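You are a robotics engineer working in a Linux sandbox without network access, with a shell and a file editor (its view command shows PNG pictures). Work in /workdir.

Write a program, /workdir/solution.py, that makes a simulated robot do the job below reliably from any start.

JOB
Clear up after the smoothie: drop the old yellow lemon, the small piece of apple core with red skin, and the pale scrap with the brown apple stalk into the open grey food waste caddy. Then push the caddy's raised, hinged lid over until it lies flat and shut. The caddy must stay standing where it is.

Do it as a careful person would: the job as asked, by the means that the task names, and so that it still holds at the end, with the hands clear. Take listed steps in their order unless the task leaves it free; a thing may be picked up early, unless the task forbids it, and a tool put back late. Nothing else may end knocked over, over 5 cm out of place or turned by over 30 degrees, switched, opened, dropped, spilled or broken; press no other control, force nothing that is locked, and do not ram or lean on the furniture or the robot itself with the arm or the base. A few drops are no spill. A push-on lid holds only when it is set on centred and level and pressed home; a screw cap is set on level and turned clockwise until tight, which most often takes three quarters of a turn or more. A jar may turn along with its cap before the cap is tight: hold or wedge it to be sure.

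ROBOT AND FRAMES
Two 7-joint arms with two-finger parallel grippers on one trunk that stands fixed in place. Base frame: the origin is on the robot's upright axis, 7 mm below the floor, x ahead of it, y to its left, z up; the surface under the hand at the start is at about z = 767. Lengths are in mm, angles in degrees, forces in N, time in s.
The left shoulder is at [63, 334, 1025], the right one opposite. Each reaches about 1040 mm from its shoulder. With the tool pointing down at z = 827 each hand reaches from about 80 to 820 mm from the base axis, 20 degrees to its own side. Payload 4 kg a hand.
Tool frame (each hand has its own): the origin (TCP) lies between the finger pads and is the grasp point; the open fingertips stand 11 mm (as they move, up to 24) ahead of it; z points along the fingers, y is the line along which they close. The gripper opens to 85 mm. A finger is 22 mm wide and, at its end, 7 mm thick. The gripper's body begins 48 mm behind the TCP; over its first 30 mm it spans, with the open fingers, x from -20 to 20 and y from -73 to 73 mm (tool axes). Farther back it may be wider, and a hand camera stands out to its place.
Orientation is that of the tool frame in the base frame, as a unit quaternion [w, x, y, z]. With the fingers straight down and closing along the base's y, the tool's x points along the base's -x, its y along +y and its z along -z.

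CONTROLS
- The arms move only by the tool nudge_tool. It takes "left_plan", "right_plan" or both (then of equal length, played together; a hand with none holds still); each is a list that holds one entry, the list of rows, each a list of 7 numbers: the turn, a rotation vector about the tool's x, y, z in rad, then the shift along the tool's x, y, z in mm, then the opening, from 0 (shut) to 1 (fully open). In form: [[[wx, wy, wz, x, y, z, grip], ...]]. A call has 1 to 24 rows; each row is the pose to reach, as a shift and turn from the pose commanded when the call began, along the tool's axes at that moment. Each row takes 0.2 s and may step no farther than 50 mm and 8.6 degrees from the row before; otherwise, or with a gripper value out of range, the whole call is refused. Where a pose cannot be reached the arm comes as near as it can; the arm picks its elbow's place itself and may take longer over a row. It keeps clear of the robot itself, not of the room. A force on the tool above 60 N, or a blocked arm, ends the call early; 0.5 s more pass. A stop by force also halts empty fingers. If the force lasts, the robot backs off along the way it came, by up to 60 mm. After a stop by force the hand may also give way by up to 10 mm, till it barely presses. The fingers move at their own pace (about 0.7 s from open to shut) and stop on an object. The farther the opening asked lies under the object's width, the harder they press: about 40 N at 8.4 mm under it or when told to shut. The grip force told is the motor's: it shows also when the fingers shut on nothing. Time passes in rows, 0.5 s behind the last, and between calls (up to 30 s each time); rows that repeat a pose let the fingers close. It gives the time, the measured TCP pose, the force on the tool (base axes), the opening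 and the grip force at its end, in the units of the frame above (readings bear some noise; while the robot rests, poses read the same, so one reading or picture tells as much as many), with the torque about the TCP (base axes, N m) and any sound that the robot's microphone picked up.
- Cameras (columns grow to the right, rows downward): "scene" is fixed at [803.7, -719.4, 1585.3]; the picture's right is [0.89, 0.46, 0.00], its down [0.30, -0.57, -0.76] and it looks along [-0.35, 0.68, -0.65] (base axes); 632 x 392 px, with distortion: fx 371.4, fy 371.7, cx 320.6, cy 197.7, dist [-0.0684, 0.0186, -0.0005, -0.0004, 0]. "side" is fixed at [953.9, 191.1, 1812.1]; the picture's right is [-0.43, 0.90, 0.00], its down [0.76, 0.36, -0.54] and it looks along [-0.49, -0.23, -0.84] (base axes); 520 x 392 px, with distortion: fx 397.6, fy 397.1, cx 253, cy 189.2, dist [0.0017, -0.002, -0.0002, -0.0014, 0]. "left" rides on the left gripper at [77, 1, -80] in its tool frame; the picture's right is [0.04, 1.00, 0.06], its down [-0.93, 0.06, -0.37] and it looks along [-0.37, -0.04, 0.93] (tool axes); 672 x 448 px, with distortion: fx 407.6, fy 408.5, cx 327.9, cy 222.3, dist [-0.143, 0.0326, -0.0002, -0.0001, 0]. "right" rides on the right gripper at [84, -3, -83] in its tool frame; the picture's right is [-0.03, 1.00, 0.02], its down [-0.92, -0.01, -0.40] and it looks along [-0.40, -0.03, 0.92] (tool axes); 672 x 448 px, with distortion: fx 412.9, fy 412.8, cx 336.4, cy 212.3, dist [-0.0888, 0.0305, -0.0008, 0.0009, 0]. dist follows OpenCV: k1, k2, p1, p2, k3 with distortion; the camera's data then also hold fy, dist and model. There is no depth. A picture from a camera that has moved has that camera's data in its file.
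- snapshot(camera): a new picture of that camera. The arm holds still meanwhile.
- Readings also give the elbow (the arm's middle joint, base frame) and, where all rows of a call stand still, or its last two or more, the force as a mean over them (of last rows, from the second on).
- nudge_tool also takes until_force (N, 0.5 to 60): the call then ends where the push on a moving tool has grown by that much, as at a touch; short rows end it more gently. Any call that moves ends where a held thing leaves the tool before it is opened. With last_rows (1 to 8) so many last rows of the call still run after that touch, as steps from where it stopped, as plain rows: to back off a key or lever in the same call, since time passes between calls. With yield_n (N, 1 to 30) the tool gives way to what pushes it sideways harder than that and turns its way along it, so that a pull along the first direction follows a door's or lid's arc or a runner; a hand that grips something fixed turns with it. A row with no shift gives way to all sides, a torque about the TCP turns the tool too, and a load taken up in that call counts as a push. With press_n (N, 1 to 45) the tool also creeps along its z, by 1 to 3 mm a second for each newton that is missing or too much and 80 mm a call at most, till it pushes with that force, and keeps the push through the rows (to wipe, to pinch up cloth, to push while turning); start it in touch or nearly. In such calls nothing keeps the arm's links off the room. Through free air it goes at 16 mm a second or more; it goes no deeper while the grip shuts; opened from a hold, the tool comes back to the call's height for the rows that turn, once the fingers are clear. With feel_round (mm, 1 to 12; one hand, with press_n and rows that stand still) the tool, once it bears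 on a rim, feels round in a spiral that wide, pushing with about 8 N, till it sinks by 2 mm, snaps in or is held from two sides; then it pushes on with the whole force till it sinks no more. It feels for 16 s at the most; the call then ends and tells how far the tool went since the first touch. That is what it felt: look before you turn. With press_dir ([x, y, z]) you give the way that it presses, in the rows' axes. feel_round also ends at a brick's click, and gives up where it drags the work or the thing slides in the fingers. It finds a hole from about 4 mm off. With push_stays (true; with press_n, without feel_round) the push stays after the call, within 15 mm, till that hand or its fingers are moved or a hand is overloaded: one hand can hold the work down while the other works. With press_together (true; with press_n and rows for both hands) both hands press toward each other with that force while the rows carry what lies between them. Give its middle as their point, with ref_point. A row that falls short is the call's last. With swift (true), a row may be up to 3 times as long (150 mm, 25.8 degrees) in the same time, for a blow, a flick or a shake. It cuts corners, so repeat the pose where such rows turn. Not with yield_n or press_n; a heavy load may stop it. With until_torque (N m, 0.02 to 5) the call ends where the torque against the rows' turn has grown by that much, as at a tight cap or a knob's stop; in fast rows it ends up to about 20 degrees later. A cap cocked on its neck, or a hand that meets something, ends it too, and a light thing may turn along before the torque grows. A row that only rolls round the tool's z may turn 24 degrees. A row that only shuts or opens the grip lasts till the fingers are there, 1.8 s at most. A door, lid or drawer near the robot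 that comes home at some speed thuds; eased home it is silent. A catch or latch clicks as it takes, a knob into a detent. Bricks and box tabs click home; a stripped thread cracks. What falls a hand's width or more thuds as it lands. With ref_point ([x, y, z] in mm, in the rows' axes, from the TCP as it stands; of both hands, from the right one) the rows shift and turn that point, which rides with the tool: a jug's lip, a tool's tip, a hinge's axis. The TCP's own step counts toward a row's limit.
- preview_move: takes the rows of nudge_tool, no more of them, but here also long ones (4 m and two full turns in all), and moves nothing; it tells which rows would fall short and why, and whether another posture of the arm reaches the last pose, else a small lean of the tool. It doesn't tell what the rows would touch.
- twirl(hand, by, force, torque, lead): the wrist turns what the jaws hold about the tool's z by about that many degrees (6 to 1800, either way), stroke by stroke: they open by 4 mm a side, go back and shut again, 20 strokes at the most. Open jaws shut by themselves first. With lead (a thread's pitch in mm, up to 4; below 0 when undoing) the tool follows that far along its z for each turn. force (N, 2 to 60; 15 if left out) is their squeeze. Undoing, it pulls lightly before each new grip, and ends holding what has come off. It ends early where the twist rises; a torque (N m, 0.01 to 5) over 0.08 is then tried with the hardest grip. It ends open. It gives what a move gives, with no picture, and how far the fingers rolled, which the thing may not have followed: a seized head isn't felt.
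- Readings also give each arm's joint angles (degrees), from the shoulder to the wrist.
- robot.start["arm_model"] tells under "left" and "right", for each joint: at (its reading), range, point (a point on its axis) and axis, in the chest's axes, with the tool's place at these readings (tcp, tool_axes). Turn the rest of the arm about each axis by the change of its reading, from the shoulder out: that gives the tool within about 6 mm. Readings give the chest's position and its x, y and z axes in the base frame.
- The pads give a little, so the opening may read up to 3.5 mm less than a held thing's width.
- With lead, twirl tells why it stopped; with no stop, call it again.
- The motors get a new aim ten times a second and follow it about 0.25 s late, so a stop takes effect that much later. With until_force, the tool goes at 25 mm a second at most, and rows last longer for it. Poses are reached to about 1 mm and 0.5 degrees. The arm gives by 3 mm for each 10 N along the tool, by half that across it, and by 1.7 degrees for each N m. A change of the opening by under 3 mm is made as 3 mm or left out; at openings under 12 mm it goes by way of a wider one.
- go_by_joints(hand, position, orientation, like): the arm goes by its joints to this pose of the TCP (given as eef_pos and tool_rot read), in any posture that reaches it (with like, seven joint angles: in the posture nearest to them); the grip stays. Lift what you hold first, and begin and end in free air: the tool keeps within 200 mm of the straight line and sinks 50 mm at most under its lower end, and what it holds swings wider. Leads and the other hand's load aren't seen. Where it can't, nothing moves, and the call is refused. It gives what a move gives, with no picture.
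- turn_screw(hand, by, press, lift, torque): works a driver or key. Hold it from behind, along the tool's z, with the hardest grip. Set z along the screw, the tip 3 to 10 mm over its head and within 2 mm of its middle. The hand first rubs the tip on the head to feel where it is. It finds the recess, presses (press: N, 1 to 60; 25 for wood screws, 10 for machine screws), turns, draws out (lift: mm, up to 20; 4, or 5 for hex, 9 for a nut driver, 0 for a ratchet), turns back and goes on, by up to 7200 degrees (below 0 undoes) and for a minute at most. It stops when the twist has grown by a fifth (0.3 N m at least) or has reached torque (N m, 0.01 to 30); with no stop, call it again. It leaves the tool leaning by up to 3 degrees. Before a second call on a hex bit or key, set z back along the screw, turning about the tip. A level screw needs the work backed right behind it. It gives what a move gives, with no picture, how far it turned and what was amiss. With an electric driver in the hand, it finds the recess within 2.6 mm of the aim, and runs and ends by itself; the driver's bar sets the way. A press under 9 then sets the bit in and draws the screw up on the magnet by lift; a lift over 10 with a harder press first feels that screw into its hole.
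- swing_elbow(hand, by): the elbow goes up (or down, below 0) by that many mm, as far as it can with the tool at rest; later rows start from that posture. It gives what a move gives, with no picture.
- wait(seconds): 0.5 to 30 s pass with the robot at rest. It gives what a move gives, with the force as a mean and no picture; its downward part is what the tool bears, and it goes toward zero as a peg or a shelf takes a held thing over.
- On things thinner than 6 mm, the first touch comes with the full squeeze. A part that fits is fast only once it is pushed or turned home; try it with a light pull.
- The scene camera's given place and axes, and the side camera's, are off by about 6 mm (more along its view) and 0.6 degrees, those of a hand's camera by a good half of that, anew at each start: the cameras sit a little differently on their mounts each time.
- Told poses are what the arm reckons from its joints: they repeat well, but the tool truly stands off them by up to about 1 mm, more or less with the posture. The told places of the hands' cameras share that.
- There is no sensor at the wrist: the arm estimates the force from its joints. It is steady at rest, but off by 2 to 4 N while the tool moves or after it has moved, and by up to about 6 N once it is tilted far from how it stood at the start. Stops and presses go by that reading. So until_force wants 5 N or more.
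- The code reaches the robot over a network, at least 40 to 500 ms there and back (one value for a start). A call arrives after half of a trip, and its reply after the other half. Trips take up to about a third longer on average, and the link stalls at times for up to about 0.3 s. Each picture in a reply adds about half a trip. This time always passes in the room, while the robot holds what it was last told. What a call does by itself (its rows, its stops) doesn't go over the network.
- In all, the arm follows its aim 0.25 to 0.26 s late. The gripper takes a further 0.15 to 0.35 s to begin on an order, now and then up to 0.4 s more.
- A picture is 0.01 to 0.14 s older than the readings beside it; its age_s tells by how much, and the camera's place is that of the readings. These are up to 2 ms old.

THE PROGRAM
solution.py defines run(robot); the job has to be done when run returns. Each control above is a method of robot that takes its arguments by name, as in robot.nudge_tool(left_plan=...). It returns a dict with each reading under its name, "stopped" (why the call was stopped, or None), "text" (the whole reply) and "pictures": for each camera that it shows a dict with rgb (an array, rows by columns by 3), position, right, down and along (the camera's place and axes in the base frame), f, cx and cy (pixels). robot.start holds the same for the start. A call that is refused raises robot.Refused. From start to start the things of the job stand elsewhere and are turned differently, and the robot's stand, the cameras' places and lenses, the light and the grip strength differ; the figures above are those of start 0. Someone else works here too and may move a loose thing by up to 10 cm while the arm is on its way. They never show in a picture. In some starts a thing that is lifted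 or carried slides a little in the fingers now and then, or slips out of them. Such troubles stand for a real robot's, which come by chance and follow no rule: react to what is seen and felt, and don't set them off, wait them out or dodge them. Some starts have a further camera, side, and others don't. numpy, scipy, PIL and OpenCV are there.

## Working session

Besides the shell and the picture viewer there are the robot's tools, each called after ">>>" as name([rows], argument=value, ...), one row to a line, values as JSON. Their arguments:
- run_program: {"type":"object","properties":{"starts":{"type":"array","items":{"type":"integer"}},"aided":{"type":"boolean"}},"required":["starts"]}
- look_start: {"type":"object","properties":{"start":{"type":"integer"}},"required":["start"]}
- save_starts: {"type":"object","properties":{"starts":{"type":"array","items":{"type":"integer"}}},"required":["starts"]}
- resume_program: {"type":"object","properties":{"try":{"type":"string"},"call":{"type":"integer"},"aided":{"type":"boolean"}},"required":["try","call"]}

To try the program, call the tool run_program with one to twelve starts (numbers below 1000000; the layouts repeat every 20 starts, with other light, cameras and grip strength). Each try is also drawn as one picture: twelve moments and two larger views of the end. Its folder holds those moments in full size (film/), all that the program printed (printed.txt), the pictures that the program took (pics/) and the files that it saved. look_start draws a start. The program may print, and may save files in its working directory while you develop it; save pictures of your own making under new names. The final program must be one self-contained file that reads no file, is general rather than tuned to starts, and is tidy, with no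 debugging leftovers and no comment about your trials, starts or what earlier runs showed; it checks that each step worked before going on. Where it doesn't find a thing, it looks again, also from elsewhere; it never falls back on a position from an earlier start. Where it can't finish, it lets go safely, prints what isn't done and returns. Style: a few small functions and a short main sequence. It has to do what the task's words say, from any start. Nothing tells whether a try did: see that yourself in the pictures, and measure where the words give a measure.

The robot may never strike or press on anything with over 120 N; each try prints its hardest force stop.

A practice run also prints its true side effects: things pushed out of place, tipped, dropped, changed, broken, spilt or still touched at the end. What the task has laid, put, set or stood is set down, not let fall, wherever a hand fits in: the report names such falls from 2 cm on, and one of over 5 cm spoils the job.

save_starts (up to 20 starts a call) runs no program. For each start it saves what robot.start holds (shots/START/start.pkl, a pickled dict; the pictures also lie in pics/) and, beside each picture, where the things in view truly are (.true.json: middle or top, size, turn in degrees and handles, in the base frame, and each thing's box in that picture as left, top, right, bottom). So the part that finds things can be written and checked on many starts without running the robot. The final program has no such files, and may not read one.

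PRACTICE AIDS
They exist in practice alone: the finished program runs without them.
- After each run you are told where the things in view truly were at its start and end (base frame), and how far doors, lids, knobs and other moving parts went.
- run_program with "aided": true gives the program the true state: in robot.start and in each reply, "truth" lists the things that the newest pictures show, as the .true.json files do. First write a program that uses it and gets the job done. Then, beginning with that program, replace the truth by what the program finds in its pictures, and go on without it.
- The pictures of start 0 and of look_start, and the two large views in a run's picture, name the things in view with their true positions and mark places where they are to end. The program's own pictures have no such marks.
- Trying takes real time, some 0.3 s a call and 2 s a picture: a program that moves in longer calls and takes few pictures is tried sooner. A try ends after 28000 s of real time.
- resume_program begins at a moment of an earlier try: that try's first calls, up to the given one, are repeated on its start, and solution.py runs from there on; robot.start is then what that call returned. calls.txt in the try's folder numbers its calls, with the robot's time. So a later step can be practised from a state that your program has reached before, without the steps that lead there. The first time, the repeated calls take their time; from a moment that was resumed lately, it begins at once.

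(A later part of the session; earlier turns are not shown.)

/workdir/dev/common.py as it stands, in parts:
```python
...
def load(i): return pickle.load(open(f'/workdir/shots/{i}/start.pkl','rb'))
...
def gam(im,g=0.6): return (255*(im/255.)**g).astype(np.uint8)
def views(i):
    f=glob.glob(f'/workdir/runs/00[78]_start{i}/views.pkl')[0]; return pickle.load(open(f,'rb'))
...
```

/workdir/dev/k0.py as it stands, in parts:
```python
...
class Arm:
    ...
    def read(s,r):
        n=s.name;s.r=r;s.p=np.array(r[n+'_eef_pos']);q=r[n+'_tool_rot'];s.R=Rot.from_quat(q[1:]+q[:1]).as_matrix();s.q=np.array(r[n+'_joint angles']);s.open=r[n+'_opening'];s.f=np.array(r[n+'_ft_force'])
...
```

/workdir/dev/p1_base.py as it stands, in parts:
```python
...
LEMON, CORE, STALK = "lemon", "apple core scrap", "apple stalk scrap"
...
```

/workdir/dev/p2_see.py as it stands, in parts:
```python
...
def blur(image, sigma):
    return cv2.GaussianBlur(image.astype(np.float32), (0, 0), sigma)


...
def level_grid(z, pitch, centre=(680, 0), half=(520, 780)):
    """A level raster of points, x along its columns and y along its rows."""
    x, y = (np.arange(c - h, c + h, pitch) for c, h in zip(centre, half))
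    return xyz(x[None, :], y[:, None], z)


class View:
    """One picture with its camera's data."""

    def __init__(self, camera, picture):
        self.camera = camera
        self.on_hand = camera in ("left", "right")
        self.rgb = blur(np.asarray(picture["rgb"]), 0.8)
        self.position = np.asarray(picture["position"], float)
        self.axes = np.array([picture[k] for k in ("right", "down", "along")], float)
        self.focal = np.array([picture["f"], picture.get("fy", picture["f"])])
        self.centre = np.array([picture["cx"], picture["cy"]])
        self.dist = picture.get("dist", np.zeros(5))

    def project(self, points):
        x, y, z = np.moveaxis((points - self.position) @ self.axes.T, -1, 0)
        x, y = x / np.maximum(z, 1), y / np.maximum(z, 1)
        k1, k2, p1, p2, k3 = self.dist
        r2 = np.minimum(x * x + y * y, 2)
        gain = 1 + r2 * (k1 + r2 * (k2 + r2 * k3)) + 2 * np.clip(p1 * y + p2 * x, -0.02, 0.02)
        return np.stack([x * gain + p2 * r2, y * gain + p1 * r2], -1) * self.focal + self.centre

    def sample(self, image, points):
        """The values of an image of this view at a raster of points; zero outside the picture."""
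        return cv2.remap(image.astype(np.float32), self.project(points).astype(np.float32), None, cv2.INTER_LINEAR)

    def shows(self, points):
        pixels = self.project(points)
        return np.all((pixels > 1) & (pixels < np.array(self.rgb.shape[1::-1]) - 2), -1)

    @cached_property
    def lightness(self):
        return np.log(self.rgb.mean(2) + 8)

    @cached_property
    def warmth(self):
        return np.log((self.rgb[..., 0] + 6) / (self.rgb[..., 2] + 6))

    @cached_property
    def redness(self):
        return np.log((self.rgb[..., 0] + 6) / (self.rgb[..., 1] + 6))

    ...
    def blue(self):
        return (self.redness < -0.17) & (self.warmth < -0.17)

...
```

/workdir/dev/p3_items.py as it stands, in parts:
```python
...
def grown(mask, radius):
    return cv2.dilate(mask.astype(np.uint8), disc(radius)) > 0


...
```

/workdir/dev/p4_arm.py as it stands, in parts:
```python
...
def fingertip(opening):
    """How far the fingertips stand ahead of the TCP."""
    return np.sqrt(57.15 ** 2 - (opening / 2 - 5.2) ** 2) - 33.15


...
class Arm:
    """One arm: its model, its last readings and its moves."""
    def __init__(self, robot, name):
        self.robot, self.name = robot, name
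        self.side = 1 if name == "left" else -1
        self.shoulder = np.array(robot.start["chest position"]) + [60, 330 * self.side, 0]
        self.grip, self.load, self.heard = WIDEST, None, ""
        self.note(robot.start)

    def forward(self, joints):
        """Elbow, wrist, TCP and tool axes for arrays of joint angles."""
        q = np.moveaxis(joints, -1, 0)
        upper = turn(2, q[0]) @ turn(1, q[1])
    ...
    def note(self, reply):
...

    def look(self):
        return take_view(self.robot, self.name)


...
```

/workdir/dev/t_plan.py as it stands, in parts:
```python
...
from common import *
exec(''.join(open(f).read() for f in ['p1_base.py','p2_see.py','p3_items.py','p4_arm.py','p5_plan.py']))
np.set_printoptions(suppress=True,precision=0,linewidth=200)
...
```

View /workdir/dev/a.png

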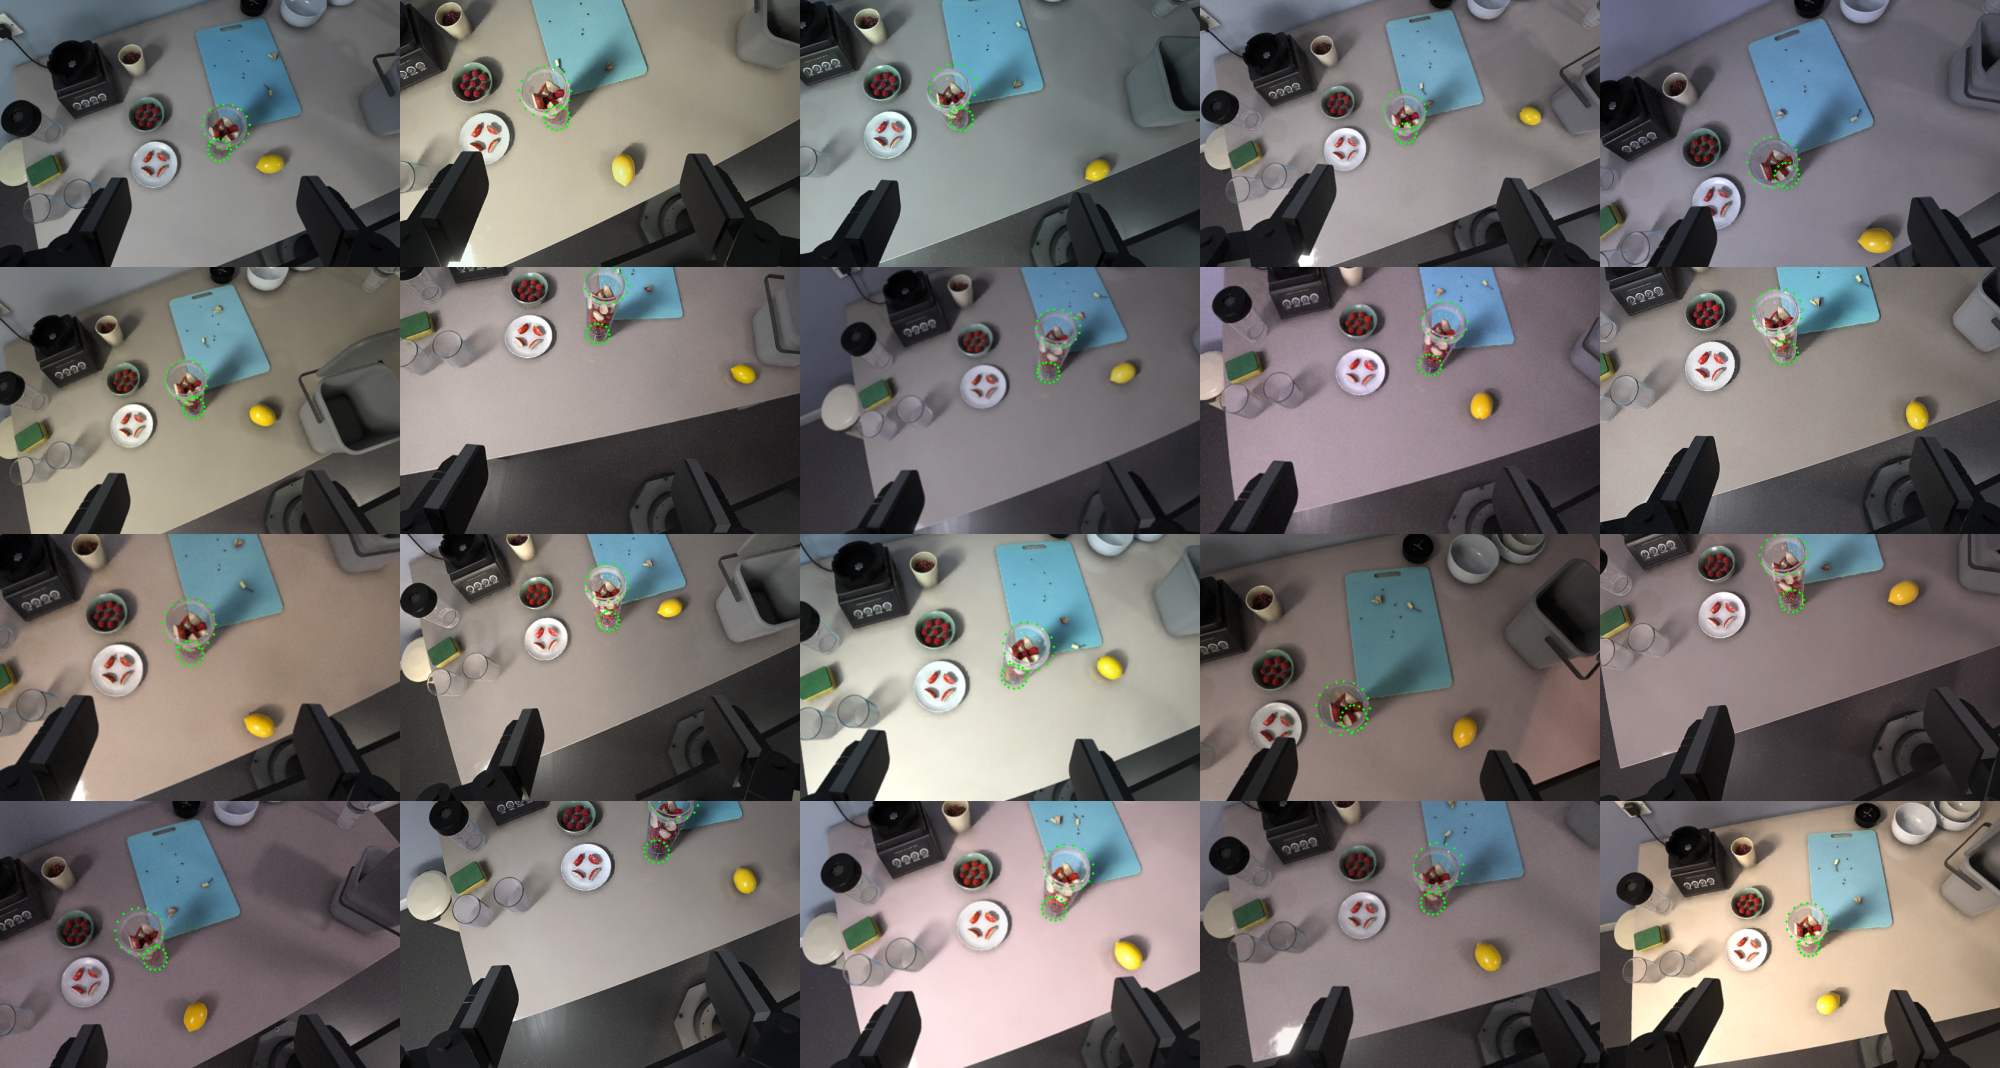

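```bash
cd /workdir/dev && cat > t_col.py <<'E'
import time,sys
from common import *
exec(open('p1_base.py').read()+open('p2_see.py').read())
np.set_printoptions(suppress=True,precision=2,linewidth=200,sign=' ',floatmode='fixed')
G=pickle.load(open('gt.pkl','rb')); tiles=[]
def cast(v):
    m=v.lightness>np.percentile(v.lightness,50); return np.array([np.median(v.redness[m]),np.median((v.warmth-v.redness)[m])])
for i in range(20):
    g,T=G[i]; V,_=views(i+40)
    cam=lambda n:{'R':'right','L':'left'}.get(n[0],n.strip('0'))
    W={n:View(cam(n),V[n]) for n in ['0left','0right','R1','R2','L1','L2','L3','scene']}
    c=cast(W['0left']); v=W['L3']
    def at(p,r=2): gr=level_grid(p[2],1,p[:2],(r,r)); return np.array([np.median(v.sample(v.redness,gr)),np.median(v.sample(v.warmth-v.redness,gr))])-c
    print('%2d'%i,c,cast(W['0right']),'L3',cast(v)-c,'board',np.array([np.median(v.redness[v.blue]),np.median((v.warmth-v.redness)[v.blue])])-c,'lemon',at(T[LEMON]['centre'],15))
E
python3 t_col.py
```

```text
 0 [ 0.00  0.01] [ 0.01 -0.10] L3 [-0.00 -0.01] board [-0.50 -0.20] lemon [ 0.00 -0.04]
 1 [ 0.04  0.11] [ 0.03  0.06] L3 [-0.00  0.00] board [-0.38 -0.15] lemon [-0.05 -0.01]
 2 [-0.07  0.01] [-0.01 -0.06] L3 [-0.00 -0.01] board [-0.39 -0.15] lemon [ 0.17  1.53]
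 3 [ 0.04 -0.01] [ 0.00  0.03] L3 [-0.00 -0.01] board [-0.36 -0.13] lemon [ 0.09  1.34]
 4 [ 0.03 -0.09] [ 0.01 -0.06] L3 [-0.00 -0.00] board [-0.37 -0.14] lemon [-0.03  0.09]
 5 [ 0.05  0.12] [ 0.14  0.09] L3 [ 0.00 -0.00] board [-0.37 -0.20] lemon [ 0.14  1.58]
 6 [ 0.06  0.02] [ 0.09  0.02] L3 [ 0.00 -0.00] board [-0.44 -0.15] lemon [ 0.09  2.60]
 7 [ 0.03 -0.04] [ 0.08  0.06] L3 [ 0.00 -0.00] board [-0.39 -0.17] lemon [ 0.06  1.02]
 8 [ 0.11 -0.07] [ 0.13 -0.03] L3 [ 0.00 -0.01] board [-0.42 -0.18] lemon [ 0.18  1.52]
 9 [ 0.06  0.03] [ 0.08  0.10] L3 [-0.00 -0.00] board [-0.49 -0.14] lemon [ 0.11  1.66]
10 [ 0.12  0.10] [ 0.15  0.12] L3 [ 0.01  0.00] board [-0.45 -0.18] lemon [ 0.13  2.20]
11 [ 0.06  0.04] [ 0.01  0.02] L3 [-0.01 -0.00] board [-0.41 -0.18] lemon [ 0.11  1.22]
12 [ 0.01  0.06] [ 0.02  0.06] L3 [-0.00 -0.00] board [-0.45 -0.17] lemon [ 0.09  1.83]
13 [ 0.12  0.04] [ 0.11  0.11] L3 [ 0.01 -0.00] board [-0.45 -0.10] lemon [ 0.17  1.36]
14 [ 0.12 -0.01] [ 0.14  0.06] L3 [ 0.00  0.00] board [-0.42 -0.10] lemon [ 0.14  1.23]
15 [ 0.13 -0.05] [ 0.08  0.05] L3 [-0.00 -0.00] board [-0.52 -0.12] lemon [-0.13  0.05]
16 [ 0.04  0.02] [ 0.01  0.00] L3 [ 0.00  0.00] board [-0.47 -0.18] lemon [ 0.12  1.58]
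17 [ 0.12 -0.01] [ 0.07  0.05] L3 [-0.00 -0.00] board [-0.48 -0.11] lemon [-0.01  1.82]
18 [ 0.10 -0.01] [ 0.11 -0.03] L3 [ 0.01  0.00] board [-0.41 -0.16] lemon [-0.08 -0.06]
19 [ 0.12  0.15] [-0.05  0.02] L3 [ 0.00  0.00] board [-0.36 -0.20] lemon [ 0.02 -0.07]
```

```bash
cd /workdir/dev && python3 - <<'E'
s=open('p2_see.py').read()
s=s.replace('''class View:
    """One picture with its camera's data."""

    def __init__(self, camera, picture):
        self.camera = camera
        self.on_hand = camera in ("left", "right")
        self.rgb = blur(np.asarray(picture["rgb"]), 0.8)
''','''def colour_cast(picture):
    """The tint of the picture's brighter half, which is mostly the table."""
    colours = np.asarray(picture["rgb"], float).reshape(-1, 3) + 1
    grey = colours.mean(1, keepdims=True)
    return np.median((colours / grey)[grey[:, 0] >= np.median(grey)], 0)


class View:
    """One picture with its camera's data. `blockers` are the corners of things in front of the lens."""

    def __init__(self, camera, picture, cast, blockers=()):
        self.on_hand = camera in ("left", "right")
        self.rgb = blur(np.asarray(picture["rgb"]) / cast, 0.8)
''')
s=s.replace('''        self.dist = picture.get("dist", np.zeros(5))
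''','''        self.dist = picture.get("dist", np.zeros(5))
        self.free = np.pad(np.ones(np.subtract(self.rgb.shape[:2], 4), np.uint8), 2)
        for corners in blockers:
            cv2.fillConvexPoly(self.free, cv2.convexHull(self.project(corners).astype(np.int32)), 0)
''')
s=s.replace('''        pixels = self.project(points)
        return np.all((pixels > 1) & (pixels < np.array(self.rgb.shape[1::-1]) - 2), -1)
''','''        return self.sample(self.free, points) > 0.5
''')
s=s.replace('''    @cached_property
    def warmth(self):
        return np.log((self.rgb[..., 0] + 6) / (self.rgb[..., 2] + 6))
''','''    @cached_property
    def yellowness(self):
        return np.log((self.rgb[..., 1] + 6) / (self.rgb[..., 2] + 6))
''')
s=s.replace("(self.redness < -0.17) & (self.warmth < -0.17)","(self.redness < -0.2) & (self.redness + self.yellowness < -0.28)")
open('p2_see.py','w').write(s)

s=open('p4_arm.py').read()
a=s.index('    def look(self):')
s=s[:a]+'''    def look(self, picture=None):
        half, tip = self.opening / 2, fingertip(self.opening)
        finger = np.array([*product((-15, 15), (half - 4, half + 12), [tip + 4]),
                           *product((-19, 19), (half - 8, half + 36), [tip - 55])])
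        fingers = [self.tcp + finger * [1, side, 1] @ self.axes.T for side in (1, -1)]
        return take_view(self.robot, self.name, picture, fingers)


def take_view(robot, camera, picture=None, blockers=()):
    """A view from the given picture of this camera, or else from a new one."""
    picture = picture or robot.snapshot(camera=camera)["pictures"][camera]
    return View(camera, picture, colour_cast(robot.start["pictures"][camera]), blockers)


'''
s=s.replace('''        self.note(robot.start)
''','''        self.note(robot.start)
        picture = robot.start["pictures"][name]
        self.lens = (picture["position"] - self.tcp) @ self.axes
        self.lens_pitch = np.arccos(picture["along"] @ self.axes[:, 2])
''')
open('p4_arm.py','w').write(s)
E
cat >> common.py <<'E'
import types
def src(n=5): return ''.join(open('/workdir/dev/'+f).read() for f in ['p1_base.py','p2_see.py','p3_items.py','p4_arm.py','p5_plan.py','p6_job.py'][:n])
def old_views(i,g):
    V,_=views(i+40); W={}
    for n,p in V.items():
        c={'R':'right','L':'left'}.get(n[0],n.strip('0')); W[n]=g['View'](c,p,g['colour_cast'](V['0'+c]))
    return W
E
python3 - <<'E'
from common import *
exec(src(4))
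tiles=[]
for i in range(0,40,5):
    rb=types.SimpleNamespace(start=load(i))
    for n in ('left','right'):
        a=Arm(rb,n); v=a.look(rb.start['pictures'][n]); im=gam(np.clip(v.rgb,0,255))
        im[(v.free==0)&grown(v.free>0,1)]=(255,0,0); tiles.append(cv2.resize(im,(420,280)))
cv2.imwrite('a.png',np.vstack([np.hstack(tiles[i:i+4]) for i in range(0,16,4)])[:,:,::-1])
E
ls ../runs/005_start0/pics ../runs/006_start0/pics | grep png | tr '\n' ' '
```

```text
000_left.png 000_right.png 000_scene.png 000_side.png 003_left.png 006_right.png 008_right.png 012_left.png 015_left.png 017_left.png 019_left.png 023_left.png 025_left.png 030_left.png 034_left.png 037_left.png 039_left.png 041_left.png 045_left.png 047_left.png 052_left.png 061_scene.png 063_scene.png 065_scene.png 067_scene.png 069_scene.png 071_scene.png 073_scene.png 075_scene.png 077_scene.png 079_scene.png 081_right.png 083_right.png 000_left.png 000_right.png 000_scene.png 000_side.png 008_scene.png 010_scene.png 012_scene.png 014_scene.png 016_scene.png 018_scene.png 020_scene.png 022_scene.png 024_scene.png 026_scene.png 028_scene.png 030_scene.png 032_scene.png 034_scene.png 036_scene.png 039_scene.png 041_right.png 
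```

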